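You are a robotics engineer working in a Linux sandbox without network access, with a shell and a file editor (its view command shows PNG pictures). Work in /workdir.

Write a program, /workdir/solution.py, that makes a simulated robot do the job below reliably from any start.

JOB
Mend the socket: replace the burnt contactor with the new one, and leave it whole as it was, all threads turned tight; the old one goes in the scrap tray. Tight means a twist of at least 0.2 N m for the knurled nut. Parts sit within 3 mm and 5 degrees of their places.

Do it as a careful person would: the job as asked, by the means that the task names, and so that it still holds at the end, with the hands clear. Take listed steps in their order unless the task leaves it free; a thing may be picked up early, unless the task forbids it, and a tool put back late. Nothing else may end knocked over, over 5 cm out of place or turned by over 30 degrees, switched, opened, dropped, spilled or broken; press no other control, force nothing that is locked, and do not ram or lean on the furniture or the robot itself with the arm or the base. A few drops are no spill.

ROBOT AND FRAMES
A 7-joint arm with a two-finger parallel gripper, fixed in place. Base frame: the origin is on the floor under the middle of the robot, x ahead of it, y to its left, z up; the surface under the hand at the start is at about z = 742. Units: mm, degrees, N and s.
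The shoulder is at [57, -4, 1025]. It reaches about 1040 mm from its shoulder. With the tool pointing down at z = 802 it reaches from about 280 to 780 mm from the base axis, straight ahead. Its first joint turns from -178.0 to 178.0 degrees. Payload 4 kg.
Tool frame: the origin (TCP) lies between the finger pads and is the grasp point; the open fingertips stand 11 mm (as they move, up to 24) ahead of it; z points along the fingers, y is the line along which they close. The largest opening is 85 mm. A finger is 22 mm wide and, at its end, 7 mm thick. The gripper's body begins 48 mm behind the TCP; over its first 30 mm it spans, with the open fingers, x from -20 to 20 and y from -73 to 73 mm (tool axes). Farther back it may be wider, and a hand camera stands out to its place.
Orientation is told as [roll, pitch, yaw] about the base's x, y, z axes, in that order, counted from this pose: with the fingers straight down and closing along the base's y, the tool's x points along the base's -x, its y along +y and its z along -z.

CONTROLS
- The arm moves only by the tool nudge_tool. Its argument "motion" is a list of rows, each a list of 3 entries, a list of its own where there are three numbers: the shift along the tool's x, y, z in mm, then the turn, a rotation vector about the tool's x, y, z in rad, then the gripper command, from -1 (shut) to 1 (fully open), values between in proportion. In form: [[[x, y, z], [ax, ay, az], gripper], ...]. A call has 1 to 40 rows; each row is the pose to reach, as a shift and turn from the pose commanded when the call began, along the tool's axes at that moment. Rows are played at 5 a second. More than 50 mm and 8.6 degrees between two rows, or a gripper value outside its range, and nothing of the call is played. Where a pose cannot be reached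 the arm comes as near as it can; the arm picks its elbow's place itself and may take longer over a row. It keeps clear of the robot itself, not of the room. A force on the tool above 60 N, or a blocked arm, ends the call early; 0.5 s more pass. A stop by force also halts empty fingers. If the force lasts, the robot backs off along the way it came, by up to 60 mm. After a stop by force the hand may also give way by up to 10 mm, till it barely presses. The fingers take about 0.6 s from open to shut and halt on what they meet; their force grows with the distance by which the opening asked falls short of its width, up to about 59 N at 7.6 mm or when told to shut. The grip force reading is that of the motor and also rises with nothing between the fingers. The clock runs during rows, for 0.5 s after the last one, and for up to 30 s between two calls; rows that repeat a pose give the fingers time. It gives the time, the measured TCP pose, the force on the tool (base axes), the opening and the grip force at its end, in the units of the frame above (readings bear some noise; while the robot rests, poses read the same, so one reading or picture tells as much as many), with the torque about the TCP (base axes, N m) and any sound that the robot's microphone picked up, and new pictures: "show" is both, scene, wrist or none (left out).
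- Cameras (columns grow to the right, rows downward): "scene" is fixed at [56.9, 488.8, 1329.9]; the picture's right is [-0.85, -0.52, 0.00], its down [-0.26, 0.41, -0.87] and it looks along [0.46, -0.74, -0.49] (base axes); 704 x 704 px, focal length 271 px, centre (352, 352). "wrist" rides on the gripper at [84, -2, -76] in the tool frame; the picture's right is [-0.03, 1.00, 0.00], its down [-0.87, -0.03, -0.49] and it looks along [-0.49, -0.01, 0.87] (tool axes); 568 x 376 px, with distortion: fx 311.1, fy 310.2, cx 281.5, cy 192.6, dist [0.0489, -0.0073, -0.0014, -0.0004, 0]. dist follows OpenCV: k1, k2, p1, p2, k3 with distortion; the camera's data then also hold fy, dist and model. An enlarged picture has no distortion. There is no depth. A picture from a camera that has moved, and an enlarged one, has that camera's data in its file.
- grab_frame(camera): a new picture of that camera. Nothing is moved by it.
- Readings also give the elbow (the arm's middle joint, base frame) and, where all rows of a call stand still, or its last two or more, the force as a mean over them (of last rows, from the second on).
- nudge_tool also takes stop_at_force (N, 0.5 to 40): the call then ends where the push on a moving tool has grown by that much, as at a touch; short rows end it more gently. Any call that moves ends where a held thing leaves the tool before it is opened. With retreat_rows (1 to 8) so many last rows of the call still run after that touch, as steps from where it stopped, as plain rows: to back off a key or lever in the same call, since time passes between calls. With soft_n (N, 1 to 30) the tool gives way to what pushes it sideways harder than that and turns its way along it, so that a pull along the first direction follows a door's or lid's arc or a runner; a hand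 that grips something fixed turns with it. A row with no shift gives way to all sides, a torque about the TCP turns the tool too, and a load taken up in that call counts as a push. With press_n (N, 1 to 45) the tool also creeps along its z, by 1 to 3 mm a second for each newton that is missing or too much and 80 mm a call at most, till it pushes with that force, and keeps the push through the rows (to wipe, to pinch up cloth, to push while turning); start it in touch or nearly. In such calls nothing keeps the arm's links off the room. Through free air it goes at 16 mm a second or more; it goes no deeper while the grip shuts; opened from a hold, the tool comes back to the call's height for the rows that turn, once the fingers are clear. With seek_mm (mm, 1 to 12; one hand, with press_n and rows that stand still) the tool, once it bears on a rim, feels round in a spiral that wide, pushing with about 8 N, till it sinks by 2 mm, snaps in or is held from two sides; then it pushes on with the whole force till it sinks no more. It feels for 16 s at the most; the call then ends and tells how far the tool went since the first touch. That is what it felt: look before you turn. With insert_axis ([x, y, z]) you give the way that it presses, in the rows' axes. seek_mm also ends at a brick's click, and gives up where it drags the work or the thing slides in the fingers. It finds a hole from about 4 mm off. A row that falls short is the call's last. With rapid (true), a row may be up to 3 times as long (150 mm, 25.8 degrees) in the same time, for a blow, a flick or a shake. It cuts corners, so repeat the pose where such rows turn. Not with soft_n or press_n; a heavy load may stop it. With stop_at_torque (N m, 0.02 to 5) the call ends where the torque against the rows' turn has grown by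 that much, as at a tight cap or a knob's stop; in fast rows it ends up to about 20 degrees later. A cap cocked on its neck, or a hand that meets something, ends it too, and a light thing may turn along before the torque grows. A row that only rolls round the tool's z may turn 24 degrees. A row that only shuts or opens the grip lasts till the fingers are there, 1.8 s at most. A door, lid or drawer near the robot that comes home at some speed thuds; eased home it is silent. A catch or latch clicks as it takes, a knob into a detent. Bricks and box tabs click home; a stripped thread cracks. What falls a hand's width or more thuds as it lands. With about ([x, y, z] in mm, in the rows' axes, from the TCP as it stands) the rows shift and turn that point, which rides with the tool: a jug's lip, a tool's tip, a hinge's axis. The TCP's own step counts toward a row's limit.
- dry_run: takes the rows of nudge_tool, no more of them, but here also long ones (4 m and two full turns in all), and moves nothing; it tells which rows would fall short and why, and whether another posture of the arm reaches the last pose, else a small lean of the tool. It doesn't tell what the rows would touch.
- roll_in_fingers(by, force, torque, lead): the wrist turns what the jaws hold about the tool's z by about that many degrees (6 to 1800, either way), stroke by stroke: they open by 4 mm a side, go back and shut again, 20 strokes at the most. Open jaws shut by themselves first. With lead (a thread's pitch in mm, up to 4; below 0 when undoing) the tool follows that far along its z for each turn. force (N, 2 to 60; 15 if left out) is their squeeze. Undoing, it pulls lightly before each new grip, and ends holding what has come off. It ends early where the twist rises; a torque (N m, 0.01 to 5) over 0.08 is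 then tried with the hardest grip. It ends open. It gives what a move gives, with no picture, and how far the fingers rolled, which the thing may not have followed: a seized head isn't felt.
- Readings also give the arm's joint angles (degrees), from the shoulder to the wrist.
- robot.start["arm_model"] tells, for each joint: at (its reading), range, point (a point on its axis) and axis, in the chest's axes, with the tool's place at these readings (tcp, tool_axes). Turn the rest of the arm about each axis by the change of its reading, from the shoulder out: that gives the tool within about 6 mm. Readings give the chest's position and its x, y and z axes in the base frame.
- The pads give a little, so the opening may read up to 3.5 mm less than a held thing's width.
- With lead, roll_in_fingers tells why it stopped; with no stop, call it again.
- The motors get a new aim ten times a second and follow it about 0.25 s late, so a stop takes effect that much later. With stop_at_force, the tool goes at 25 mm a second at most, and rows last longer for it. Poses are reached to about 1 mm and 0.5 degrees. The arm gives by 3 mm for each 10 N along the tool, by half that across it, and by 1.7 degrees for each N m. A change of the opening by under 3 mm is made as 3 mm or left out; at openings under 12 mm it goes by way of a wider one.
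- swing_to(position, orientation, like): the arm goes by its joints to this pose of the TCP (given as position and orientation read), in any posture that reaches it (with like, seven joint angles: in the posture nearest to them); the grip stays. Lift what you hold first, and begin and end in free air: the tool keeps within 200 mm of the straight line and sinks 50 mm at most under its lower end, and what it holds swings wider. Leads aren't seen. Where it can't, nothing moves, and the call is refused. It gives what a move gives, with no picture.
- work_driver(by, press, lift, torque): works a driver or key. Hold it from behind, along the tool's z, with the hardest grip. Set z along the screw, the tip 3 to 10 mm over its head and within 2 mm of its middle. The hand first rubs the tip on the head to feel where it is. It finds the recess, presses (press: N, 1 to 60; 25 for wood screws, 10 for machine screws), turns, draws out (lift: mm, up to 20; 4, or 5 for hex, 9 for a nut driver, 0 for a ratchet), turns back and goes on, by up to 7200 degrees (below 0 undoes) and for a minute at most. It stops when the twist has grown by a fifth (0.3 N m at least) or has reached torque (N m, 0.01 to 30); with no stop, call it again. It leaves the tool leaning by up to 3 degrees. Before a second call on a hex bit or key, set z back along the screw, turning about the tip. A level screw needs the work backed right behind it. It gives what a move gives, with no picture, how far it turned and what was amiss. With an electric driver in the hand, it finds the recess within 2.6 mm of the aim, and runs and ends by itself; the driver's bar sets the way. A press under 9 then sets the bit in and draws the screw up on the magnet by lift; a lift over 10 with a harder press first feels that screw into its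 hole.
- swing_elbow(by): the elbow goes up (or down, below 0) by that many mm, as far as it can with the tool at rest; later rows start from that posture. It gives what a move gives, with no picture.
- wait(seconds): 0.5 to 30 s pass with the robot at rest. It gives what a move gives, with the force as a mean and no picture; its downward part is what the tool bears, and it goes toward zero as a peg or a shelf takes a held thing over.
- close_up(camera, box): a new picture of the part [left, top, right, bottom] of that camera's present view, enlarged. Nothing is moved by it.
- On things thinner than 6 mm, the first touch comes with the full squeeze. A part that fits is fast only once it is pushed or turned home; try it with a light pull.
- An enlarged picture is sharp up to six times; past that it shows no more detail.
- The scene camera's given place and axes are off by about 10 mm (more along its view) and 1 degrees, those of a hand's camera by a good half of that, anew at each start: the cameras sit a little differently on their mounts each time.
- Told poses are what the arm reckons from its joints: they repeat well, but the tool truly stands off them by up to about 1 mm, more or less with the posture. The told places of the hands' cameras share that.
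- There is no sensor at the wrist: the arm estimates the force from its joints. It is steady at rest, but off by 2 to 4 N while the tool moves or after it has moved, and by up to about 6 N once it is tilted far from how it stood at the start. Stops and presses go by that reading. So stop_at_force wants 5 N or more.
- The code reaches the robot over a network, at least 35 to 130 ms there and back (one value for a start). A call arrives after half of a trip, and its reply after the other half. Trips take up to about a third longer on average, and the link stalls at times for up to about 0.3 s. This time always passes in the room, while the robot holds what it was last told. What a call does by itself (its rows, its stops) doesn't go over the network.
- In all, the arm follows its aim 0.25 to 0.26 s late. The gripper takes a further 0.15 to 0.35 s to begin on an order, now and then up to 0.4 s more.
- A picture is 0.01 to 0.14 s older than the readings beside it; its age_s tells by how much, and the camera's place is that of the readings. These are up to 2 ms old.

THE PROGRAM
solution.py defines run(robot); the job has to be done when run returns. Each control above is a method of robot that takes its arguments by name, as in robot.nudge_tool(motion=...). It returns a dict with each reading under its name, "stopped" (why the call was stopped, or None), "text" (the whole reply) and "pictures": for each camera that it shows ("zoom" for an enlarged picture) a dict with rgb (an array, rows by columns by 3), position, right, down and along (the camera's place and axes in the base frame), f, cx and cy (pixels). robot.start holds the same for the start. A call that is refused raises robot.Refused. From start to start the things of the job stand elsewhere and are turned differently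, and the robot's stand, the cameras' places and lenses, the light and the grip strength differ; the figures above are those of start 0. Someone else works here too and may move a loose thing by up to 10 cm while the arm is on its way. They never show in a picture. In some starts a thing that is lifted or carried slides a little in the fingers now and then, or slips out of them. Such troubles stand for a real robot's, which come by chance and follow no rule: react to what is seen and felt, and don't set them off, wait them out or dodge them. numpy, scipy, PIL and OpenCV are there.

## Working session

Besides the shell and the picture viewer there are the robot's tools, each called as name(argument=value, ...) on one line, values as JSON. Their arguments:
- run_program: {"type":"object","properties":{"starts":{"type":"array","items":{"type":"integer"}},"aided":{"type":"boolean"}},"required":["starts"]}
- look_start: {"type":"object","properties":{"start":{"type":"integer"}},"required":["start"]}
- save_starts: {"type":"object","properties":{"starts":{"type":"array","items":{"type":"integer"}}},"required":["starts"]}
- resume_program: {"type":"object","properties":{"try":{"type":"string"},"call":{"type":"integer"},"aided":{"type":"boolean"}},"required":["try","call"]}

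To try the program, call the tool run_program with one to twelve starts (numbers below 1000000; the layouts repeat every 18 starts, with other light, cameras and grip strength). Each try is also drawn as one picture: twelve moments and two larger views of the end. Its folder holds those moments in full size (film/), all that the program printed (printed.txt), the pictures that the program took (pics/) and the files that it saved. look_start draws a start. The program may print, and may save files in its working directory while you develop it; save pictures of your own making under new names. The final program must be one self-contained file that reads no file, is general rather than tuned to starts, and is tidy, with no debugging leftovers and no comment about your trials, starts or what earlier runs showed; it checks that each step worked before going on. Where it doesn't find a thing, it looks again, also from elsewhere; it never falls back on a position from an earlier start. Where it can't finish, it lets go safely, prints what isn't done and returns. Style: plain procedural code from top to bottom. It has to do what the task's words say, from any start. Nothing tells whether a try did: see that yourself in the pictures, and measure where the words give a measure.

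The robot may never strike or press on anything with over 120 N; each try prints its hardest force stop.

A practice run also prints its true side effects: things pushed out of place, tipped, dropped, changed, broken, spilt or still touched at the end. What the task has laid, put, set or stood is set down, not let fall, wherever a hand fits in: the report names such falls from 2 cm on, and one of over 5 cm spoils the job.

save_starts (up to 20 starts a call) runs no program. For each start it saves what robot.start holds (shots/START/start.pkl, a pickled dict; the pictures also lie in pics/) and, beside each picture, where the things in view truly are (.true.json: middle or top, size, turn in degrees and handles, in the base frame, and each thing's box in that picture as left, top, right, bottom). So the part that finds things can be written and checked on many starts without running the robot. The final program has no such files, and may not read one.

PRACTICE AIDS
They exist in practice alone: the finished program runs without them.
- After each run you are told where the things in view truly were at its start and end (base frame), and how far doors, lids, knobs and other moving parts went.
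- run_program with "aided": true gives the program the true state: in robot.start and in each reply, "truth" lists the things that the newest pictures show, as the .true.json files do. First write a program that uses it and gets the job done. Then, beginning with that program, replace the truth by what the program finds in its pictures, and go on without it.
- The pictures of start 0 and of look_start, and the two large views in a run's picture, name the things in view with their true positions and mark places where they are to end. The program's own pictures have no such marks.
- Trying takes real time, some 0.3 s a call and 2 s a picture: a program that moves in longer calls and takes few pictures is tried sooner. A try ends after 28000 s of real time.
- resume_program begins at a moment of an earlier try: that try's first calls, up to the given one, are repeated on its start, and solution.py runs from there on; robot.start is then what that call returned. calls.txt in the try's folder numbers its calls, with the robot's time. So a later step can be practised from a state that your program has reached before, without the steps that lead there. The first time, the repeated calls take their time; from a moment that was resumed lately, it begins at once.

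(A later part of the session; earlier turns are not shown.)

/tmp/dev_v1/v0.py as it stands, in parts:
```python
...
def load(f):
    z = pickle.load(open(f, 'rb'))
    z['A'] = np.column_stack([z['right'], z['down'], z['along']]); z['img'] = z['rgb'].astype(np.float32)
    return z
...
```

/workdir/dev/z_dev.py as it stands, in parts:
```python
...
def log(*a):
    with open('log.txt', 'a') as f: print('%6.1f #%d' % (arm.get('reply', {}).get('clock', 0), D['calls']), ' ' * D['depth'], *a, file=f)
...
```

run_program(starts=[17,18,19,20,21,22,23,24,25,26,27,28], aided=true)

```text
start 17: the program ran to its end; ended at 1091 s after 590 calls; force stops 0; side effects: none; picture: runs/019_start17/film.png
truly, at the start (base frame, mm): contactor middle [637.0, 115.0, 760.0], turned -109.0 degrees; guide frame middle [661.0, 310.0, 786.0], turned -90.0 degrees; pusher block middle [661.0, 310.0, 793.0], turned -90.0 degrees; finned bridge middle [661.0, 310.0, 813.0], turned -90.0 degrees; knurled nut middle [661.0, 351.0, 825.0], turned -90.0 degrees; knurled nut middle [662.0, 270.0, 825.0], turned -128.0 degrees; burnt contactor middle [661.0, 310.0, 775.0], turned -90.0 degrees; scrap top [765.0, 48.0, 752.0], turned -78.0 degrees; scrap tray middle [765.0, 48.0, 763.0], turned -78.0 degrees
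truly, at the end (base frame, mm): contactor middle [662.0, 310.0, 775.0], turned -90.0 degrees; guide frame middle [662.0, 311.0, 787.0], turned -90.0 degrees; pusher block middle [662.0, 311.0, 794.0], turned -90.0 degrees; finned bridge middle [662.0, 311.0, 813.0], turned -90.0 degrees; knurled nut middle [661.0, 351.0, 825.0], turned 88.0 degrees; knurled nut middle [662.0, 270.0, 825.0], turned 176.0 degrees; burnt contactor middle [766.0, 48.0, 758.0], turned 19.0 degrees; scrap top [765.0, 48.0, 752.0], turned -78.0 degrees; leaflet middle [911.0, 411.0, 883.0], turned -103.0 degrees; scrap tray middle [765.0, 48.0, 763.0], turned -78.0 degrees

start 18: the program ran to its end; ended at 952 s after 520 calls; force stops 0; side effects: none; picture: runs/019_start18/film.png
truly, at the start (base frame, mm): contactor middle [503.0, -26.0, 755.0], turned 178.0 degrees; guide frame middle [603.0, 170.0, 786.0], turned -95.0 degrees; pusher block middle [603.0, 170.0, 794.0], turned -95.0 degrees; finned bridge middle [603.0, 170.0, 816.0], turned -95.0 degrees; knurled nut middle [607.0, 216.0, 829.0], turned -95.0 degrees; knurled nut middle [599.0, 125.0, 830.0], turned 46.0 degrees; burnt contactor middle [603.0, 170.0, 773.0], turned -95.0 degrees; scrap top [663.0, -83.0, 746.0], turned -86.0 degrees
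truly, at the end (base frame, mm): guide frame middle [603.0, 171.0, 786.0], turned -95.0 degrees; finned bridge middle [603.0, 170.0, 815.0], turned -95.0 degrees; knurled nut middle [607.0, 216.0, 829.0], turned 57.0 degrees; knurled nut middle [599.0, 125.0, 829.0], turned 6.0 degrees; burnt contactor middle [664.0, -84.0, 753.0], turned 7.0 degrees; scrap top [663.0, -83.0, 746.0], turned -86.0 degrees; scrap tray middle [663.0, -83.0, 756.0], turned -86.0 degrees; leaflet middle [885.0, 84.0, 882.0], turned -94.0 degrees

start 19: the program ran to its end; ended at 943 s after 514 calls; force stops 0; side effects: none; picture: runs/019_start19/film.png
truly, at the start (base frame, mm): contactor middle [598.0, 74.0, 761.0], turned 31.0 degrees; guide frame middle [685.0, 294.0, 788.0], turned -95.0 degrees; pusher block middle [685.0, 294.0, 796.0], turned -95.0 degrees; finned bridge middle [685.0, 294.0, 816.0], turned -95.0 degrees; knurled nut middle [689.0, 336.0, 828.0], turned -95.0 degrees; knurled nut middle [681.0, 251.0, 830.0], turned 67.0 degrees; burnt contactor middle [685.0, 294.0, 776.0], turned -95.0 degrees; scrap top [768.0, 46.0, 751.0], turned -100.0 degrees
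truly, at the end (base frame, mm): contactor middle [685.0, 293.0, 776.0], turned 85.0 degrees; guide frame middle [685.0, 293.0, 788.0], turned -95.0 degrees; pusher block middle [685.0, 293.0, 796.0], turned -95.0 degrees; finned bridge middle [685.0, 294.0, 816.0], turned -95.0 degrees; knurled nut middle [689.0, 336.0, 828.0], turned 27.0 degrees; knurled nut middle [681.0, 251.0, 828.0], turned -72.0 degrees; burnt contactor middle [767.0, 46.0, 758.0], turned -11.0 degrees; scrap top [768.0, 46.0, 751.0], turned -100.0 degrees; scrap tray middle [768.0, 46.0, 762.0], turned -100.0 degrees; leaflet middle [969.0, 195.0, 886.0], turned -91.0 degrees

start 20: the program ran to its end; ended at 933 s after 514 calls; force stops 0; side effects: none; picture: runs/019_start20/film.png
truly, at the start (base frame, mm): contactor middle [546.0, 34.0, 754.0], turned -38.0 degrees; guide frame middle [572.0, 313.0, 783.0], turned -83.0 degrees; pusher block middle [572.0, 313.0, 791.0], turned -83.0 degrees; finned bridge middle [572.0, 313.0, 812.0], turned -83.0 degrees; knurled nut middle [567.0, 357.0, 825.0], turned -83.0 degrees; knurled nut middle [577.0, 269.0, 826.0], turned 81.0 degrees; burnt contactor middle [572.0, 313.0, 771.0], turned -83.0 degrees; scrap top [688.0, 89.0, 744.0], turned -75.0 degrees
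truly, at the end (base frame, mm): guide frame middle [573.0, 313.0, 783.0], turned -84.0 degrees; finned bridge middle [573.0, 313.0, 812.0], turned -83.0 degrees; knurled nut middle [567.0, 357.0, 825.0], turned -3.0 degrees; knurled nut middle [577.0, 268.0, 825.0], turned -179.0 degrees; burnt contactor middle [689.0, 90.0, 751.0], turned 23.0 degrees; scrap top [688.0, 89.0, 744.0], turned -75.0 degrees; scrap tray middle [688.0, 89.0, 754.0], turned -75.0 degrees; leaflet middle [895.0, 301.0, 863.0], turned -88.0 degrees

start 21: the program ran to its end; ended at 889 s after 498 calls; force stops 0; side effects: none; picture: runs/019_start21/film.png
truly, at the start (base frame, mm): contactor middle [511.0, 208.0, 749.0], turned -80.0 degrees; guide frame middle [671.0, 255.0, 782.0], turned -95.0 degrees; pusher block middle [671.0, 255.0, 789.0], turned -95.0 degrees; finned bridge middle [671.0, 255.0, 809.0], turned -95.0 degrees; knurled nut middle [675.0, 297.0, 822.0], turned 7.0 degrees; knurled nut middle [667.0, 214.0, 820.0], turned -95.0 degrees; burnt contactor middle [671.0, 255.0, 770.0], turned -95.0 degrees; scrap top [732.0, 17.0, 746.0], turned -104.0 degrees
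truly, at the end (base frame, mm): contactor middle [671.0, 256.0, 770.0], turned -95.0 degrees; guide frame middle [671.0, 256.0, 782.0], turned -95.0 degrees; pusher block middle [672.0, 255.0, 789.0], turned -95.0 degrees; finned bridge middle [671.0, 256.0, 808.0], turned -95.0 degrees; knurled nut middle [675.0, 297.0, 820.0], turned -141.0 degrees; knurled nut middle [667.0, 214.0, 820.0], turned 24.0 degrees; burnt contactor middle [732.0, 19.0, 753.0], turned -14.0 degrees; scrap top [732.0, 17.0, 746.0], turned -104.0 degrees; scrap tray middle [732.0, 17.0, 757.0], turned -104.0 degrees; leaflet middle [958.0, 141.0, 883.0], turned -99.0 degrees

start 22: the program ran to its end; ended at 956 s after 522 calls; force stops 0; side effects: none; picture: runs/019_start22/film.png
truly, at the start (base frame, mm): contactor middle [83.0, -429.0, 755.0], turned -90.0 degrees; guide frame middle [275.0, -546.0, 784.0], turned 178.0 degrees; pusher block middle [275.0, -546.0, 791.0], turned 178.0 degrees; finned bridge middle [275.0, -546.0, 811.0], turned 178.0 degrees; knurled nut middle [317.0, -547.0, 824.0], turned -124.0 degrees; knurled nut middle [234.0, -544.0, 825.0], turned 165.0 degrees; burnt contactor middle [275.0, -546.0, 773.0], turned 178.0 degrees; scrap top [7.0, -655.0, 748.0], turned 180.0 degrees
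truly, at the end (base frame, mm): guide frame middle [276.0, -545.0, 784.0], turned 178.0 degrees; finned bridge middle [275.0, -546.0, 811.0], turned 178.0 degrees; knurled nut middle [317.0, -547.0, 823.0], turned 104.0 degrees; knurled nut middle [234.0, -544.0, 823.0], turned 149.0 degrees; burnt contactor middle [6.0, -655.0, 755.0], turned -80.0 degrees; scrap top [7.0, -655.0, 748.0], turned 180.0 degrees; leaflet middle [302.0, -827.0, 872.0], turned -178.0 degrees; scrap tray middle [7.0, -655.0, 759.0], turned 180.0 degrees

start 23: the program ran to its end; ended at 937 s after 558 calls; force stops 0; side effects: none; picture: runs/019_start23/film.png
truly, at the start (base frame, mm): contactor middle [584.0, -58.0, 755.0], turned 139.0 degrees; guide frame middle [600.0, 205.0, 781.0], turned -95.0 degrees; pusher block middle [600.0, 205.0, 788.0], turned -95.0 degrees; finned bridge middle [600.0, 205.0, 808.0], turned -95.0 degrees; knurled nut middle [604.0, 245.0, 821.0], turned -35.0 degrees; knurled nut middle [596.0, 164.0, 820.0], turned -95.0 degrees; burnt contactor middle [600.0, 205.0, 770.0], turned -95.0 degrees; scrap top [696.0, -46.0, 747.0], turned -96.0 degrees
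truly, at the end (base frame, mm): contactor middle [600.0, 205.0, 770.0], turned 85.0 degrees; guide frame middle [600.0, 204.0, 781.0], turned -95.0 degrees; pusher block middle [600.0, 204.0, 789.0], turned -95.0 degrees; finned bridge middle [601.0, 204.0, 809.0], turned -95.0 degrees; knurled nut middle [604.0, 245.0, 824.0], turned 14.0 degrees; knurled nut middle [596.0, 164.0, 819.0], turned -165.0 degrees; burnt contactor middle [696.0, -46.0, 753.0], turned -19.0 degrees; scrap top [696.0, -46.0, 747.0], turned -96.0 degrees; leaflet middle [894.0, 90.0, 866.0], turned -90.0 degrees; scrap tray middle [696.0, -46.0, 757.0], turned -96.0 degrees
Stopped: the left nut sticks 6.2 mm over its seat. Not done: run the left nut down; tighten the nuts.

start 24: the program ran to its end; ended at 984 s after 524 calls; force stops 0; side effects: none; picture: runs/019_start24/film.png
truly, at the start (base frame, mm): contactor middle [523.0, 94.0, 761.0], turned 9.0 degrees; guide frame middle [550.0, 339.0, 787.0], turned -84.0 degrees; pusher block middle [550.0, 339.0, 794.0], turned -84.0 degrees; finned bridge middle [550.0, 339.0, 814.0], turned -84.0 degrees; knurled nut middle [546.0, 380.0, 826.0], turned -84.0 degrees; knurled nut middle [555.0, 298.0, 826.0], turned 108.0 degrees; burnt contactor middle [550.0, 339.0, 776.0], turned -84.0 degrees; scrap top [666.0, 124.0, 752.0], turned -100.0 degrees; scrap tray middle [666.0, 124.0, 763.0], turned -100.0 degrees
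truly, at the end (base frame, mm): guide frame middle [550.0, 340.0, 787.0], turned -84.0 degrees; finned bridge middle [550.0, 339.0, 814.0], turned -84.0 degrees; knurled nut middle [546.0, 380.0, 826.0], turned -133.0 degrees; knurled nut middle [555.0, 298.0, 826.0], turned 22.0 degrees; burnt contactor middle [667.0, 125.0, 759.0], turned -10.0 degrees; scrap top [666.0, 124.0, 752.0], turned -100.0 degrees; scrap tray middle [666.0, 124.0, 763.0], turned -100.0 degrees; leaflet middle [843.0, 275.0, 871.0], turned -88.0 degrees

start 25: the program ran to its end; ended at 1036 s after 569 calls; force stops 0; side effects: none; picture: runs/019_start25/film.png
truly, at the start (base frame, mm): contactor middle [470.0, 194.0, 740.0], turned 125.0 degrees; guide frame middle [580.0, 334.0, 775.0], turned -92.0 degrees; pusher block middle [580.0, 334.0, 783.0], turned -92.0 degrees; finned bridge middle [580.0, 334.0, 805.0], turned -92.0 degrees; knurled nut middle [582.0, 379.0, 819.0], turned -80.0 degrees; knurled nut middle [579.0, 288.0, 818.0], turned -92.0 degrees; burnt contactor middle [580.0, 334.0, 763.0], turned -92.0 degrees; scrap top [667.0, 80.0, 736.0], turned -108.0 degrees
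truly, at the end (base frame, mm): contactor middle [581.0, 334.0, 763.0], turned 88.0 degrees; guide frame middle [581.0, 334.0, 776.0], turned -92.0 degrees; pusher block middle [581.0, 335.0, 784.0], turned -91.0 degrees; finned bridge middle [581.0, 334.0, 805.0], turned -92.0 degrees; knurled nut middle [582.0, 379.0, 818.0], turned -173.0 degrees; knurled nut middle [579.0, 288.0, 818.0], turned 14.0 degrees; burnt contactor middle [668.0, 80.0, 744.0], turned -18.0 degrees; scrap top [667.0, 80.0, 736.0], turned -108.0 degrees; leaflet middle [868.0, 320.0, 871.0], turned -88.0 degrees; scrap tray middle [667.0, 80.0, 747.0], turned -108.0 degrees

start 26: the program ran to its end; ended at 1005 s after 536 calls; force stops 0; side effects: none; picture: runs/019_start26/film.png
truly, at the start (base frame, mm): contactor middle [392.0, 336.0, 748.0], turned -139.0 degrees; guide frame middle [599.0, 316.0, 779.0], turned -87.0 degrees; pusher block middle [599.0, 316.0, 786.0], turned -87.0 degrees; finned bridge middle [599.0, 316.0, 805.0], turned -87.0 degrees; knurled nut middle [597.0, 356.0, 817.0], turned -87.0 degrees; knurled nut middle [601.0, 276.0, 817.0], turned -87.0 degrees; burnt contactor middle [599.0, 316.0, 768.0], turned -87.0 degrees; scrap top [724.0, 90.0, 745.0], turned -102.0 degrees
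truly, at the end (base frame, mm): guide frame middle [599.0, 317.0, 779.0], turned -88.0 degrees; finned bridge middle [599.0, 316.0, 805.0], turned -87.0 degrees; knurled nut middle [597.0, 356.0, 817.0], turned -89.0 degrees; knurled nut middle [601.0, 276.0, 817.0], turned -77.0 degrees; burnt contactor middle [725.0, 91.0, 752.0], turned -12.0 degrees; scrap top [724.0, 90.0, 745.0], turned -102.0 degrees; leaflet middle [834.0, 382.0, 874.0], turned -97.0 degrees; scrap tray middle [724.0, 90.0, 756.0], turned -102.0 degrees

start 27: the program ran to its end; ended at 1195 s after 670 calls; force stops 0; side effects: none; picture: runs/019_start27/film.png
truly, at the start (base frame, mm): contactor middle [672.0, -65.0, 756.0], turned -146.0 degrees; guide frame middle [670.0, 176.0, 784.0], turned -88.0 degrees; pusher block middle [670.0, 176.0, 792.0], turned -88.0 degrees; finned bridge middle [670.0, 176.0, 812.0], turned -88.0 degrees; knurled nut middle [668.0, 219.0, 826.0], turned 41.0 degrees; knurled nut middle [671.0, 133.0, 826.0], turned -124.0 degrees; burnt contactor middle [670.0, 176.0, 772.0], turned -88.0 degrees; scrap top [768.0, -65.0, 747.0], turned -95.0 degrees
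truly, at the end (base frame, mm): contactor middle [670.0, 176.0, 772.0], turned -87.0 degrees; guide frame middle [670.0, 176.0, 784.0], turned -87.0 degrees; pusher block middle [670.0, 175.0, 791.0], turned -87.0 degrees; finned bridge middle [670.0, 175.0, 812.0], turned -88.0 degrees; knurled nut middle [668.0, 219.0, 824.0], turned -126.0 degrees; knurled nut middle [671.0, 133.0, 824.0], turned 36.0 degrees; burnt contactor middle [769.0, -64.0, 754.0], turned -20.0 degrees; scrap tray middle [768.0, -65.0, 757.0], turned -95.0 degrees; leaflet middle [978.0, 253.0, 875.0], turned -86.0 degrees

start 28: the program ran to its end; ended at 978 s after 537 calls; force stops 0; side effects: none; picture: runs/019_start28/film.png
truly, at the start (base frame, mm): contactor middle [465.0, 184.0, 757.0], turned -90.0 degrees; guide frame middle [590.0, 325.0, 791.0], turned -84.0 degrees; pusher block middle [590.0, 325.0, 799.0], turned -84.0 degrees; finned bridge middle [590.0, 325.0, 820.0], turned -84.0 degrees; knurled nut middle [585.0, 369.0, 832.0], turned -84.0 degrees; knurled nut middle [595.0, 282.0, 832.0], turned -84.0 degrees; burnt contactor middle [590.0, 325.0, 779.0], turned -84.0 degrees; scrap top [697.0, 89.0, 754.0], turned -64.0 degrees
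truly, at the end (base frame, mm): contactor middle [590.0, 326.0, 779.0], turned -84.0 degrees; guide frame middle [590.0, 326.0, 791.0], turned -83.0 degrees; pusher block middle [591.0, 326.0, 799.0], turned -83.0 degrees; finned bridge middle [590.0, 326.0, 820.0], turned -83.0 degrees; knurled nut middle [585.0, 369.0, 832.0], turned -156.0 degrees; knurled nut middle [595.0, 282.0, 832.0], turned -100.0 degrees; burnt contactor middle [698.0, 89.0, 761.0], turned 27.0 degrees; scrap top [697.0, 89.0, 754.0], turned -64.0 degrees; leaflet middle [869.0, 266.0, 880.0], turned -81.0 degrees; scrap tray middle [697.0, 89.0, 764.0], turned -64.0 degrees
```

```bash
cd /workdir/dev; ./S 19; ./C 19_23 0 2000 '> (start_nut|run_down)'; ./L 19_23 0 2000 | awk '/> start_nut left/,/< start_nut/' | grep -v best_pose | sed -E 's/ J3,7 \[[-0-9,]+\]//; s/\. nudge//' | cut -c1-175 | tail -32
```

```text
17 : S3 0°q.79 642:!see_part none S3 180°q.86 90°q.87 OK
18 : S3 0°q.80 OK
19 : S3 0°q.82 OK
20 : S2 0°q.83 OK
21 : S1 0°q1 OK
22 : S3 8°q.99 8°q1 OK
23 : S2 0°q.83 | 476:SLIP-guide S3 0°q.94 579:ins-guide-x7 658:ins-finned-x3 730:ins-right-x2 : the left nut sticks 6.2 mm over its seat. Not done: run the left nut
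24 : S3 0°q.86 OK
25 : S1 0°q.99 486:!take 490:!see_part 100°q.22 S2 0°q.97 OK
26 : S1 0°q1 549:ins-guide-x2 OK
27 : S2 0°q.79 | 499:SLIP-guide S3 0°q.87 600:ins-guide-x6 672:!take 676:!see_part none S1 2°q.83 771:ins-left-x6 OK
28 : S3 0°q.99 OK
661.8 > start_nut left nut
702.1 > start_nut right nut
750.4 > run_down right nut
861.0 > run_down left nut
668.2 #406  11 {'at_force': 9} [444.1,277.7,780.1] [-0.1,0.1,-97.3] F [-0.7,-1.6,0.4] Mz 0.01 op 37.7 0.0
671.0 #407  1 [444.1,277.6,780.0] [-0.1,0.1,-97.3] F [-0.3,-1.4,0.3] Mz 0.0 op 25.2 41.7
672.1 #408 PIC k071_see_hold ('knurled nut',[445,279,755],743,-124,0)
672.1 #408 < see_hold True hold=<[-0.6 0.2 37.5] T[-0.1 -0.1 0 ]>
672.1 #409  10 [443.6,278.1,817.0] [-0.1,0.1,-97.3] F [-0.4,-0.3,-1.7] Mz -0.03 op 25.2 41.5
674.8 #409 < take True hold=<[-0.6 0.2 37.5] T[-0.1 -0.1 0 ]>
674.8 #409 < pick hold=<[-0.6 0.2 37.5] T[-0.1 -0.1 0 ]>
674.8 #409 > insert left nut <[603.6 245. 813.3] [0. 0 -95.]>
674.8 #410  14 [603.4,245.6,866.6] [-0.1,0.2,-94.9] F [-1.2,-2.1,-0.9] Mz -0.06 op 25.2 41.7
678.2 #411  1 [603.3,245.9,866.6] [0.0,0.2,-94.9] F [-0.3,-2.0,-0.1] Mz -0.12 op 25.2 41.8
679.0 #412 PIC k072_see_hold ('knurled nut',[604,247,842],829,-121,0)
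679.0 #412 < see_hold True hold=<[-0.3 0.4 37.5] T[-0.1 -0.1 0 ]>
679.0 #413  1 [603.7,245.9,858.4] [0.0,0.2,-94.9] F [-0.1,-0.1,-0.5] Mz -0.09 op 25.2 41.6
679.8 #414  10 {'at_force': 6} [603.4,244.5,850.0] [0.0,0.2,-94.9] F [0.6,-2.3,1.3] Mz -0.15 op 25.2 41.6
682.3 #414 < height_over -0.79
682.3 #415  1 {'at_force': 7} [603.4,244.5,850.0] [0.0,0.2,-94.9] F [-0.4,-2.6,4.6] Mz -0.15 op 25.2 41.4
683.1 #415 < height_over -0.79
683.1 #416  1 [603.3,244.5,850.0] [0.0,0.2,-94.9] F [1.1,-2.2,0.0] Mz -0.14 op 25.2 41.6
683.8 #416 < insert True hold=<[-0.3 0.4 37.5] T[-0.1 -0.1 0 ]>
683.8 #417  26 [603.7,245.2,849.4] [0.0,0.0,56.9] F [-1.2,0.9,3.0] Mz -0.08 op 25.2 41.6
689.6 #418  1 [603.7,245.2,849.4] [0.0,0.0,56.9] F [-1.1,2.0,0.8] Mz -0.09 op 25.2 41.8
690.3 #419  2 [603.7,245.2,849.4] [0.0,0.0,56.9] F [0.2,2.6,-5.9] Mz -0.09 op 25.2 41.4
691.2 #420  1 [603.7,245.1,849.4] [0.0,0.0,56.9] F [-1.4,2.2,0.2] Mz -0.09 op 25.2 41.9
692.0 #420 < comes_off False
692.0 #421  1 [604.0,244.5,849.4] [0.0,0.0,56.9] F [0.4,-1.0,1.4] Mz -0.19 op 33.6 0.1
693.1 #422  1 [603.7,245.1,875.0] [0.0,0.0,56.9] F [-0.2,-0.4,0.7] Mz -0.05 op 33.6 0.0
693.9 #423  29 [603.7,245.0,881.0] [0.1,-0.2,-85.6] F [-1.0,-0.2,0.2] Mz -0.04 op 33.6 0.0
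700.2 #424  1 [603.7,245.1,880.7] [0.0,-0.2,-85.7] F [-0.8,0.0,0.0] Mz -0.04 op 33.6 0.1
701.0 #425  1 [603.7,245.1,880.6] [0.0,-0.2,-85.8] F [-1.0,0.0,0.1] Mz -0.03 op 60.7 0.0
702.1 #426 PIC k073_gauge_nut ('knurled nut',[604,245,824],812,30,0)
702.1 #426 < gauge_nut pose=<[603.6 245. 813. ] [0. 0 -95.]> height=6.72
702.1 #426 < start_nut pose=<[603.6 245. 813. ] [0. 0 -95.]> height=6.72
```

```bash
cd /workdir/dev; ./L 19_23 0 2000 | awk '/> run_down left/,/END/' | grep -E "torque|PIC|gauge" | sed -E 's/ J3,7 \[[-0-9,]+\]//; s/\. nudge//' | cut -c1-175 | tail -32
```

```text
869.0 #507  13 {'at_torque': 0.55} [603.8,245.1,849.9] [0.1,0.2,54.5] F [-1.2,-0.5,-0.1] Mz -0.04 op 24.7 50.6
883.3 #511  13 {'at_torque': 0.55} [603.2,245.1,849.7] [0.2,0.1,-37.7] F [-1.0,-0.8,0.4] Mz -0.28 op 24.7 50.8 stopped in row 3: the torque grew by the amount asked; the comma
891.2 #518 PIC k080_gauge_nut ('pusher block',[600,204,789],779,-95,1) ('knurled nut',[604,245,824],811,60,0) ('knurled nut',[596,164,819],806,-166,0)
891.2 #518 < gauge_nut pose=<[603.6 245. 812.2] [0. 0 -95.]> height=5.81
897.8 #524  13 {'at_torque': 0.55} [603.6,245.0,850.0] [-0.1,0.0,-45.3] F [-1.6,-0.8,1.8] Mz -0.44 op 25.2 50.7 stopped in row 2: the torque grew by the amount asked; the comm
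906.2 #531 PIC k081_gauge_nut ('finned bridge',[601,204,809],795,-95,3) ('knurled nut',[604,245,824],811,21,0) ('knurled nut',[596,164,819],806,-166,1)
906.2 #531 < gauge_nut pose=<[603.6 245. 812.3] [0. 0 -95.]> height=5.92
912.7 #537  13 {'at_torque': 0.55} [603.8,244.8,850.1] [0.1,-0.1,-12.0] F [-0.5,-0.1,2.1] Mz -0.6 op 24.7 50.8 stopped in row 2: the torque grew by the amount asked; the comma
921.1 #544 PIC k082_gauge_nut ('knurled nut',[604,245,824],811,19,0) ('knurled nut',[596,164,819],806,-165,1)
921.1 #544 < gauge_nut pose=<[603.6 245. 812.6] [0. 0 -95.]> height=6.25
927.6 #550  13 {'at_torque': 0.55} [603.5,245.2,850.2] [-0.1,0.0,-11.4] F [-0.6,-0.7,-0.2] Mz -0.46 op 25.2 50.5 stopped in row 2: the torque grew by the amount asked; the com
935.8 #557 PIC k083_gauge_nut ('knurled nut',[604,245,824],811,14,0)
935.8 #557 < gauge_nut pose=<[603.6 245. 812.5] [0. 0 -95.]> height=6.19
```

```bash
cd /workdir/dev; ./L 19_23 702 861 | grep -E "torque|PIC|gauge|height_over|comes_off" | sed -E 's/ J3,7 \[[-0-9,]+\]//; s/\. nudge//' | cut -c1-175 | tail -40; ./L 19_23 0 300 'gauge_nut|fit_socket|at_force.: 6' | cut -c1-200 | head -12; ./L 19_23 560 662 'height_over|PIC|see_part|see_hold' | cut -c1-160
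```

```text
702.1 #426 PIC k073_gauge_nut ('knurled nut',[604,245,824],812,30,0)
702.1 #426 < gauge_nut pose=<[603.6 245. 813. ] [0. 0 -95.]> height=6.72
706.3 #430 PIC k074_see_part
712.7 #435 PIC k075_see_hold
719.6 #439 PIC k076_see_hold ('knurled nut',[597,166,842],829,128,0)
722.8 #441 < height_over 3.62
724.9 #444 PIC k077_see_hold ('knurled nut',[597,165,842],829,128,0)
728.2 #446 < height_over -0.89
729.2 #447 < height_over -0.99
738.5 #452 < comes_off False
750.4 #459 PIC k078_gauge_nut ('knurled nut',[596,164,824],812,-88,0)
750.4 #459 < gauge_nut pose=<[596.6 164.2 813.5] [0. 0 -95.]> height=7.22
757.0 #465  13 {'at_torque': 0.55} [596.5,164.4,850.5] [-0.1,0.2,47.1] F [-0.6,-0.3,-0.3] Mz -0.22 op 24.7 50.8
770.3 #469  13 {'at_torque': 0.55} [596.1,164.2,849.5] [0.0,0.2,47.0] F [-1.0,-1.1,-0.3] Mz -0.14 op 24.7 51.1
783.6 #473  13 {'at_torque': 0.55} [596.3,164.2,848.3] [0.1,0.1,47.0] F [-1.2,-2.1,-0.4] Mz -0.15 op 25.2 50.7
796.9 #477  13 {'at_torque': 0.55} [596.3,164.1,848.3] [-0.1,0.1,47.1] F [-0.5,-1.3,0.0] Mz -0.16 op 24.7 51.0
810.4 #481  13 {'at_torque': 0.55} [596.6,164.3,846.8] [0.3,0.1,47.1] F [-0.4,-1.1,1.0] Mz -0.2 op 24.7 50.2
823.6 #485  13 {'at_torque': 0.55} [596.5,164.3,846.3] [0.2,0.1,47.0] F [0.3,-2.7,0.6] Mz -0.05 op 25.2 51.5
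837.0 #489  13 {'at_torque': 0.55} [596.6,164.3,845.1] [0.2,0.1,46.9] F [-0.4,-1.4,0.2] Mz -0.1 op 24.7 50.9
850.5 #493  11 {'at_torque': 0.55} [595.5,163.5,845.7] [0.1,-0.1,-156.7] F [-1.0,-1.3,-0.1] Mz -0.11 op 24.7 50.9 stopped in row 7: the torque grew by the amount asked; the co
861.0 #500 PIC k079_gauge_nut ('pusher block',[600,204,789],779,-95,0) ('finned bridge',[601,204,809],795,-95,4) ('knurled nut',[604,245,825],812,30,0) ('knurled nut',[596,164
861.0 #500 < gauge_nut pose=<[596.6 164.2 807.4] [0. 0 -95.]> height=0.82
39.6 #27 < fit_socket ([-6.7 -5.4 -2.6 0.8 0.2 -0.6 600.1 204.5 757. -95. 0.9 1. -0.2],65)
44.5 #31 . nudge 26 {'at_force': 6} [600.6,204.5,842.0] [-0.1,-0.2,-95.0] F [-0.2,-0.7,1.0] Mz 0.0 op 0.0 40.5 J3,7 [-45,38] stopped in row 16: TOUCH
49.0 #33 . nudge 38 {'at_force': 6} [600.3,204.2,842.0] [-0.1,-0.2,-95.0] F [0.7,-1.3,0.3] Mz -0.11 op 0.0 40.9 J3,7 [-45,38] stopped in row 7: TOUCH
51.0 #33 < fit_socket ([-6.5 -0.4 -6.8 1.2 0.1 -0.7 600.1 204.6 763.3 -95. 0.9 2. 1.3],63)
94.1 #58 PIC k017_gauge_nut
94.1 #58 < gauge_nut pose=<[603.6 245. 808.9] [0. 0 -95.]> height=2.35
178.2 #92 . nudge 7 {'at_force': 6} [443.5,279.0,782.1] [0.2,-0.3,-94.8] F [0.6,0.2,0.8] Mz -0.12 op 24.7 50.8 J3,7 [-43,11] stopped in row 6: TOUCH
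194.1 #103 PIC k020_gauge_nut
194.1 #103 < gauge_nut pose=<[596.6 164.2 808. ] [0. 0 -95.]> height=1.36
289.7 #143 . nudge 7 {'at_force': 6} [428.7,175.2,781.7] [0.0,0.1,-95.0] F [1.0,-0.6,0.5] Mz -0.09 op 24.7 51.1 J3,7 [-46,13] stopped in row 6: TOUCH
561.5 #328 < height_over 33.70
563.4 #329 < height_over 26.30
563.4 #329 < height_over 26.30
565.3 #330 < height_over 26.30
565.3 #330 < height_over 26.30
568.2 #331 < height_over 26.30
570.9 #334 PIC k058_see_hold ('guide frame',[600,204,833],828,-95,0)
570.9 #334 < see_hold True hold=<[-0.5 0.5 23.2] T[0.1 0.1 0 ]>
574.2 #336 < height_over 32.49
578.1 #337 < height_over -0.61
583.0 #342 PIC k059_see_part ('guide frame',[600,204,781],777,-95,0)
583.0 #342 < see_part True pose=<[599.5 203.2 776.5] [0 0 -95.]>
587.3 #346 PIC k060_see_part
587.3 #346 < see_part True pose=<[336.9 225.1 742.5] [0 0 -96.]>
593.7 #351 PIC k061_see_hold ('pusher block',[338,227,752],743,-96,0)
593.7 #351 < see_hold True hold=<[-0.2 0 31.9] T[0.1 0 0.1]>
601.7 #355 PIC k062_see_hold ('pusher block',[600,204,808],799,-95,0)
601.7 #355 < see_hold True hold=<[-0.3 0.1 31.9] T[0.1 0 0.1]>
605.0 #357 < height_over 1.06
606.5 #358 < height_over -0.14
611.3 #363 PIC k063_see_part ('pusher block',[600,204,788],779,-95,0)
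611.3 #363 < see_part True pose=<[599.8 203.1 779.3] [0 0 -94.9]>
615.5 #367 PIC k064_see_part
615.5 #367 < see_part True pose=<[439.9 383.4 742.5] [0 0 -94.8]>
621.6 #372 PIC k065_see_hold
621.6 #372 < see_hold True hold=<[-0.5 0.3 23.8] T[0. 0.1 0.1]>
629.3 #376 PIC k066_see_hold ('finned bridge',[600,206,835],824,-95,0)
629.3 #376 < see_hold True hold=<[-0.7 0.2 28. ] T[0.2 0 0 ]>
632.6 #378 < height_over 18.90
634.5 #381 PIC k067_see_hold ('finned bridge',[601,206,839],828,-95,0)
634.5 #381 < see_hold True hold=<[-0.5 -0.1 28. ] T[0.2 0 0 ]>
637.9 #383 < height_over 13.18
639.5 #384 < height_over 6.08
639.5 #384 < height_over 6.08
641.4 #385 < height_over 5.78
641.4 #385 < height_over 5.78
643.8 #386 < height_over 5.78
647.5 #389 PIC k068_see_hold ('finned bridge',[601,205,839],828,-95,0)
647.5 #389 < see_hold True hold=<[-0.4 0 28. ] T[0.2 0 0.1]>
650.8 #391 < height_over 12.47
652.6 #392 < height_over 5.67
652.6 #392 < height_over 5.67
654.5 #393 < height_over 4.48
654.5 #393 < height_over 4.48
656.9 #394 < height_over -0.63
661.8 #399 PIC k069_see_part
661.8 #399 < see_part True pose=<[600.3 203.7 797.2] [0 0 -95.]>
```

```bash
cd /workdir/dev; cat > N <<'EOF'
#!/usr/bin/env python3
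"""turns per nut from engagement to first seat, gauges, final tilts"""
import sys, re, glob, pickle
import numpy as np
for d in sorted(glob.glob('/workdir/runs/%03d_start*' % int(sys.argv[1])), key=lambda d: int(d.split('start')[1])):
    tot = {}; ev = {}; cur = None; on = False; yaw = None; op = 85; pend = 0
    for l in open(d + '/log.txt'):
        m = re.search(r'> start_nut +(\w+)', l)
        if m: cur = m[1]; on = True; tot[cur] = 0; ev[cur] = []
        if not on: continue
        if '< insert' in l: pend = 0
        m = re.search(r'\. nudge (\d+) (\{.*\})? *\[[^\]]*\] \[[^,]*,[^,]*, ([-\d.]+)\].* op ([\d.]+) ([\d.]+)', l)
        if m:
            y = float(m[3])
            if float(m[5]) > 20 and int(m[1]) > 2 and yaw is not None: pend += (yaw - y + 20) % 360 - 20
            yaw = y
        m = re.search(r'< gauge_nut +pose=<\[ *([-\d.]+) +([-\d.]+).*height=([-\d.]+)', l) or re.search(r'< (?:turn_nut \w+|twist_borne [-\d.]+) +pose=<\[ *([-\d.]+) +([-\d.]+).*height=([-\d.]+)', l)
        if m:
            key = (m[1], m[2]); name = tot.setdefault(key, cur)
            tot[name] += pend / 360; pend = 0
            if 'gauge' in l: ev[name].append('g%.1f@%.1f' % (float(m[3]), tot[name]))
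            if 'twist' in l:
                t = float(re.search(r'borne ([-\d.]+)', l)[1])
                if t > 0.15: ev[name].append('T%.2f@%.2f' % (t, tot[name]))
    tr = {}
    for f in sorted(glob.glob(d + '/k*.pkl'))[-2:]:
        z = pickle.load(open(f, 'rb'))
        for t in z['truth'] or []:
            if t['name'][:4] in ('finn', 'knur'): tr[t['name'][:4] + str(int(t['centre'][0] + t['centre'][1]))[-2:]] = (t['foot_top_z'][0], t['tilt'])
    s = z['world']['scale']
    print(d.split('start')[1], 's%.3f' % s, 'seat %.1f' % (z['world']['board'][0][2] + 46 * s), list(tr.values()))
    for n in ev: print('   ', n[0], *ev[n])
EOF
chmod +x N; ./N 19
```

```text
17 s0.944 seat 811.6 [(802.0, 0), (812.0, 0), (812.0, 0)]
    l g5.3@0.6 g1.0@5.2 T0.55@5.96 T0.55@5.97 g0.0@6.0
    r g4.9@0.6 g1.5@4.7 g0.8@5.5 T0.55@5.99 T0.55@6.00 g0.1@6.0
18 s1.067 seat 815.8 [(804.0, 0), (814.0, 0), (814.0, 0)]
    l g6.1@0.6 g0.6@6.0 T0.55@6.82 T0.55@6.84 g-0.3@6.8
    r g6.3@0.6 g0.0@6.2 T0.55@6.74 T0.55@6.75 g-0.3@6.8
19 s0.991 seat 814.6 [(805.0, 0), (815.0, 0), (815.0, 0)]
    l g4.6@0.6 g0.6@4.5 T0.55@5.25 T0.55@5.32 g-0.3@5.3
    r g4.0@0.6 g0.8@3.8 T0.55@5.06 T0.33@5.40 g-0.5@5.4
20 s1.039 seat 810.6 [(800.0, 0), (811.0, 0), (811.0, 0)]
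    l g5.9@0.6 g0.5@5.6 T0.55@6.19 T0.55@6.20 g-0.3@6.2
    r g5.5@0.6 g1.1@5.4 T0.55@6.50 T0.55@6.51 g0.1@6.5
21 s0.965 seat 807.1 [(798.0, 0), (807.0, 0), (807.0, 0)]
    l g5.1@0.6 g0.9@4.7 T0.55@5.32 T0.55@5.34 g0.6@5.3
    r g4.4@0.6 g1.1@4.3 T0.55@5.23 T0.55@5.27 g0.2@5.3
22 s0.974 seat 808.9 [(801.0, 0), (810.0, 0), (810.0, 0)]
    l g5.4@0.6 g1.1@5.3 T0.17@6.27 T0.21@6.61 T0.25@6.94 g-0.5@6.9
    r g4.8@0.6 g1.2@4.7 T0.55@5.96 T0.55@6.05 g-0.6@6.0
23 s0.944 seat 806.7 [(795.0, 3), (811.0, 0), (806.0, 1)]
    l g6.7@0.6 g5.8@1.5 g5.9@1.6 g6.2@1.6 g6.2@1.6
    r g7.2@0.6 g0.8@6.8
24 s0.953 seat 813.8 [(803.0, 0), (813.0, 0), (813.0, 0)]
    l g6.1@0.6 g0.7@6.0 T0.19@6.32 T0.55@6.46 T0.55@6.55 g-0.1@6.6
    r g6.3@0.6 g1.1@6.2 T0.55@6.66 T0.55@6.67 g0.3@6.7
25 s1.055 seat 803.2 [(793.0, 0), (804.0, 0), (804.0, 0)]
    l g5.7@0.6 g1.3@5.5 g0.7@6.1 T0.55@6.86 T0.55@6.88 g-0.5@6.9
    r g6.1@0.6 g0.8@6.0 T0.55@6.96 T0.55@7.01 g-0.3@7.0
26 s0.929 seat 804.1 [(795.0, 0), (804.0, 0), (804.0, 0)]
    l g5.2@0.6 g1.1@4.7 T0.41@6.41 T0.55@6.51 g0.1@6.5
    r g6.0@0.6 g0.1@5.6 T0.55@6.54 T0.55@6.58 g0.5@6.6
27 s0.997 seat 810.5 [(801.0, 0), (811.0, 0), (811.0, 0)]
    l g5.2@0.6 g0.9@5.1 T0.55@7.12 T0.55@7.34 g-1.1@7.3
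    r g5.8@0.6 g0.7@5.6 T0.55@7.20 T0.44@7.53 g-0.9@7.5
28 s1.018 seat 818.6 [(809.0, 0), (819.0, 0), (819.0, 0)]
    l g5.6@0.6 g1.0@5.5 T0.55@6.65 T0.55@6.67 g-0.5@6.7
    r g5.2@0.6 g0.8@5.1 T0.55@6.38 T0.55@6.50 g-0.2@6.5
```

```bash
cd /workdir/dev; ./L 19_22 0 2000 | awk '/> tighten/,/END/' | grep -A2 -E "at_torque|PIC" | grep -vE "^--|turn_nut" | sed -E 's/ J3,7 \[[-0-9,]+\]//; s/\. nudge//; s/\{.at_torque.: 0.55\}/T/' | cut -c1-150 | tail -32; ./L 19_22 700 2000 'PIC.*gauge' | tail -4
```

```text
804.0 #438  21 T [233.4,-543.6,848.6] [0.2,0.2,107.7] F [1.8,-0.3,-1.0] Mz -0.09 op 25.2 40.9
808.8 #439  1 [232.6,-544.0,848.5] [0.2,0.2,107.7] F [0.5,-1.6,-1.2] Mz -0.16 op 35.2 0.1
817.8 #446  21 T [317.1,-547.3,848.2] [0.2,0.3,115.5] F [2.0,-3.6,0.9] Mz -0.03 op 25.6 40.8
822.6 #447  1 [316.5,-546.5,848.4] [0.2,0.3,115.0] F [0.4,-0.9,0.6] Mz -0.18 op 35.2 0.0
832.1 #454  21 T [233.3,-542.6,847.5] [0.2,0.1,107.6] F [1.4,1.6,0.5] Mz -0.06 op 25.6 40.3
836.9 #455  1 [232.6,-543.3,847.8] [0.2,0.1,107.6] F [-0.7,-0.8,0.9] Mz -0.04 op 35.2 0.0
846.4 #462  21 T [316.8,-546.8,847.8] [0.2,0.2,115.0] F [1.6,-5.7,-0.9] Mz -0.22 op 25.6 41.1
851.2 #463  1 [316.5,-546.1,847.5] [0.2,0.2,115.0] F [-0.6,-2.8,-0.3] Mz -0.13 op 35.2 0.2
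860.5 #470  21 T [233.6,-543.2,847.8] [0.1,-0.1,107.6] F [2.5,0.2,-0.7] Mz -0.18 op 25.6 41.2
865.3 #471  1 [232.7,-543.6,847.9] [0.1,-0.1,107.6] F [0.0,-1.2,-0.8] Mz -0.11 op 35.2 0.0
875.0 #478  21 T [316.8,-546.1,847.6] [0.0,0.1,115.5] F [-1.0,-2.1,-0.1] Mz 0.09 op 25.2 41.0
881.4 #479  1 [316.8,-546.2,847.7] [0.0,0.1,115.1] F [-0.6,-1.7,-0.2] Mz -0.08 op 35.2 0.0
891.0 #486  21 T [233.4,-542.9,847.2] [-0.2,0.0,127.1] F [0.3,-0.9,-1.7] Mz -0.28 op 25.2 40.3 stopped in row 19: the torque grew by the amount asked;
898.0 #487  1 [233.3,-542.9,847.3] [-0.2,0.0,127.6] F [-1.1,-1.6,-1.8] Mz -0.09 op 35.2 0.1
908.4 #495  21 T [316.7,-546.2,846.6] [-0.1,-0.1,115.7] F [-1.4,-0.8,1.2] Mz 0.15 op 25.2 41.1
915.2 #496  1 [316.7,-546.2,846.6] [-0.1,-0.1,115.2] F [-1.3,-0.7,1.4] Mz -0.06 op 35.2 0.1
925.0 #503  21 T [233.2,-543.7,846.4] [-0.1,0.0,-161.5] F [1.1,-1.8,0.0] Mz -0.32 op 25.6 40.8 stopped in row 6: the torque grew by the amount asked; 
928.3 #504  1 [233.2,-543.7,846.4] [0.0,0.0,-161.3] F [1.1,-2.1,0.1] Mz -0.2 op 35.2 0.1
937.3 #512  21 T [316.8,-546.3,846.1] [-0.1,-0.1,115.8] F [0.7,-2.3,-0.5] Mz 0.12 op 25.2 40.7
944.9 #513  1 [316.8,-546.4,846.2] [-0.1,-0.1,115.2] F [0.5,-1.8,-0.6] Mz -0.13 op 35.2 0.1
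951.5 #518 PIC k068_gauge_nut ('pusher block',[276,-545,791],782,177,0) ('knurled nut',[317,-547,823],810,104,0) ('knurled nut',[234,-544,823],810,149
951.5 #518 < gauge_nut pose=<[316.7 -546.5 808.4] [0. 0 178.]> height=-0.53
951.5 #519  4 [233.1,-543.8,877.4] [0.1,0.1,177.9] F [0.0,-1.5,0.0] Mz -0.2 op 60.1 0.1
953.8 #521 PIC k069_gauge_nut
953.8 #521 < gauge_nut pose=<[233. -543.6 808.3] [0. 0 178.]> height=-0.62
953.8 #521 < tighten
714.3 #398 PIC k066_gauge_nut ('knurled nut',[234,-544,825],812,-100,0)
796.1 #431 PIC k067_gauge_nut ('knurled nut',[317,-547,824],811,56,0)
951.5 #518 PIC k068_gauge_nut ('pusher block',[276,-545,791],782,177,0) ('knurled nut',[317,-547,823],810,104,0) ('knurled nut',[234,-544,823],810,149,0)
953.8 #521 PIC k069_gauge_nut
```

```bash
cd /workdir/dev; ./C 19_27 540 601 'PIC|at_force|hold True|> insert' | sed -E 's/ op .*//' | cut -c1-120; ./C 19_27 735 772 'PIC|at_force|hold True|> insert' | sed -E 's/ op .*//' | cut -c1-120
```

```text
540.5  11 {9} [669.3,175.6,801.3] [-0.3,-0.1,-87.7] F [0.6,1.5,0.4]
545.4 PIC k051_see_hold
545.4 < see_hold True hold=<[0.4 0 23.5] T[-0.1 0.1 0 ]>
548.8 > insert guide frame <[669.7 175.8 778.6] [0. 0 -87.9]>
549.6 PIC k052_see_hold ('guide frame',[670,176,838],833,-88,0)
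549.6 < see_hold True hold=<[0.3 -0.1 23.5] T[-0.1 0.1 0 ]>
550.4  10 {6} [670.0,174.9,837.5] [-0.4,-0.1,-87.7] F [-1.1,1.2,0.5]
552.9  17 {7} [670.7,175.6,829.6] [-0.3,-0.1,-87.9] F [-0.6,0.9,0.9]
554.8  15 {20} [670.3,175.7,829.1] [0.0,-0.1,-87.9] F [-1.4,0.3,1.0]
559.5 PIC k053_see_hold ('guide frame',[670,176,839],834,-88,0)
559.5 < see_hold True hold=<[0.6 -0.3 23.5] T[-0.1 0.1 0 ]>
560.3  10 {6} [670.1,175.2,838.3] [0.1,0.0,-87.9] F [-0.1,1.4,0.3]
562.9  17 {7} [670.3,175.2,829.7] [0.1,0.0,-87.9] F [0.1,0.4,0.6]
564.9  15 {20} [670.2,175.9,829.0] [0.0,-0.1,-87.9] F [0.9,0.8,0.5]
569.6 PIC k054_see_hold ('guide frame',[670,174,839],834,-88,0)
569.6 < see_hold True hold=<[0.6 -0.2 23.5] T[-0.1 0.1 0 ]>
570.5  10 {6} [670.9,174.0,843.5] [0.0,0.0,-87.9] F [0.1,0.6,1.0]
574.9 PIC k055_see_hold
574.9 < see_hold True hold=<[0.5 -0.2 23.5] T[-0.1 0.1 0 ]>
575.7  10 {6} [670.3,176.3,838.2] [0.1,0.0,-87.9] F [-0.2,2.0,0.3]
578.3  17 {7} [670.3,175.9,829.9] [0.0,0.0,-87.9] F [0.0,0.2,2.0]
580.2  15 {20} [670.3,175.8,825.0] [0.0,0.3,-87.9] F [-1.5,-0.6,-0.2]
585.3 PIC k056_see_hold ('guide frame',[671,175,839],830,-88,4)
585.3 < see_hold True hold=<[0.3 0 23.1] T[-0.1 3.9 0.2]>
586.3  10 {6} [671.8,176.6,843.1] [0.0,-4.2,-87.6] F [-0.6,2.0,1.5]
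591.0 PIC k057_see_hold ('guide frame',[669,176,839],834,-88,0)
591.0 < see_hold True hold=<[0.7 -0.1 23.1] T[-0.1 3.9 0.2]>
591.8  10 {6} [668.9,176.4,837.3] [-0.3,-3.8,-87.6] F [0.3,1.5,0.7]
594.3  17 {7} [669.7,176.5,800.9] [-0.2,-3.9,-87.6] F [-1.3,1.1,2.3]
738.4 PIC k077_see_hold ('knurled nut',[669,218,847],833,-95,2)
738.4 < see_hold True hold=<[0.5 -0.1 37.9] T[-0.4 -0.1 0 ]>
739.2  10 {6} [669.0,218.6,858.3] [-0.2,0.0,-87.8] F [-0.9,1.9,1.2]
743.9 PIC k078_see_hold ('knurled nut',[668,218,848],834,-95,2)
743.9 < see_hold True hold=<[0.4 0 37.9] T[-0.4 -0.1 0 ]>
744.7  10 {6} [668.7,218.4,858.2] [-0.1,0.0,-87.8] F [-0.1,0.2,1.7]
749.4 PIC k079_see_hold ('knurled nut',[669,217,848],834,-95,2)
749.4 < see_hold True hold=<[0. -0.2 37.9] T[-0.4 -0.1 0 ]>
750.2  10 {6} [669.3,217.6,858.3] [-0.1,0.0,-87.8] F [-0.3,1.0,0.5]
755.2 PIC k080_see_hold ('knurled nut',[669,219,847],834,-95,2)
755.2 < see_hold True hold=<[0.3 -0.3 37.9] T[-0.4 -0.1 0 ]>
756.0  10 {6} [669.2,219.8,858.2] [-0.1,0.0,-87.8] F [0.5,0.3,2.8]
760.6 PIC k081_see_hold ('knurled nut',[671,218,847],833,-95,1)
760.6 < see_hold True hold=<[0.3 -0.3 37.9] T[-0.4 -0.1 0 ]>
761.4  10 {6} [670.4,218.6,858.3] [-0.1,0.0,-87.8] F [-0.5,1.0,2.3]
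766.3 PIC k082_see_hold ('knurled nut',[668,218,848],834,-95,1)
766.3 < see_hold True hold=<[-0.4 0.5 37.8] T[-1.1 -1.2 0 ]>
767.2  10 {6} [668.2,218.6,854.8] [-1.0,1.0,-87.8] F [2.9,1.8,2.3]
769.8  1 {7} [668.2,218.6,854.8] [-1.0,1.0,-87.8] F [1.7,1.2,6.5]
```

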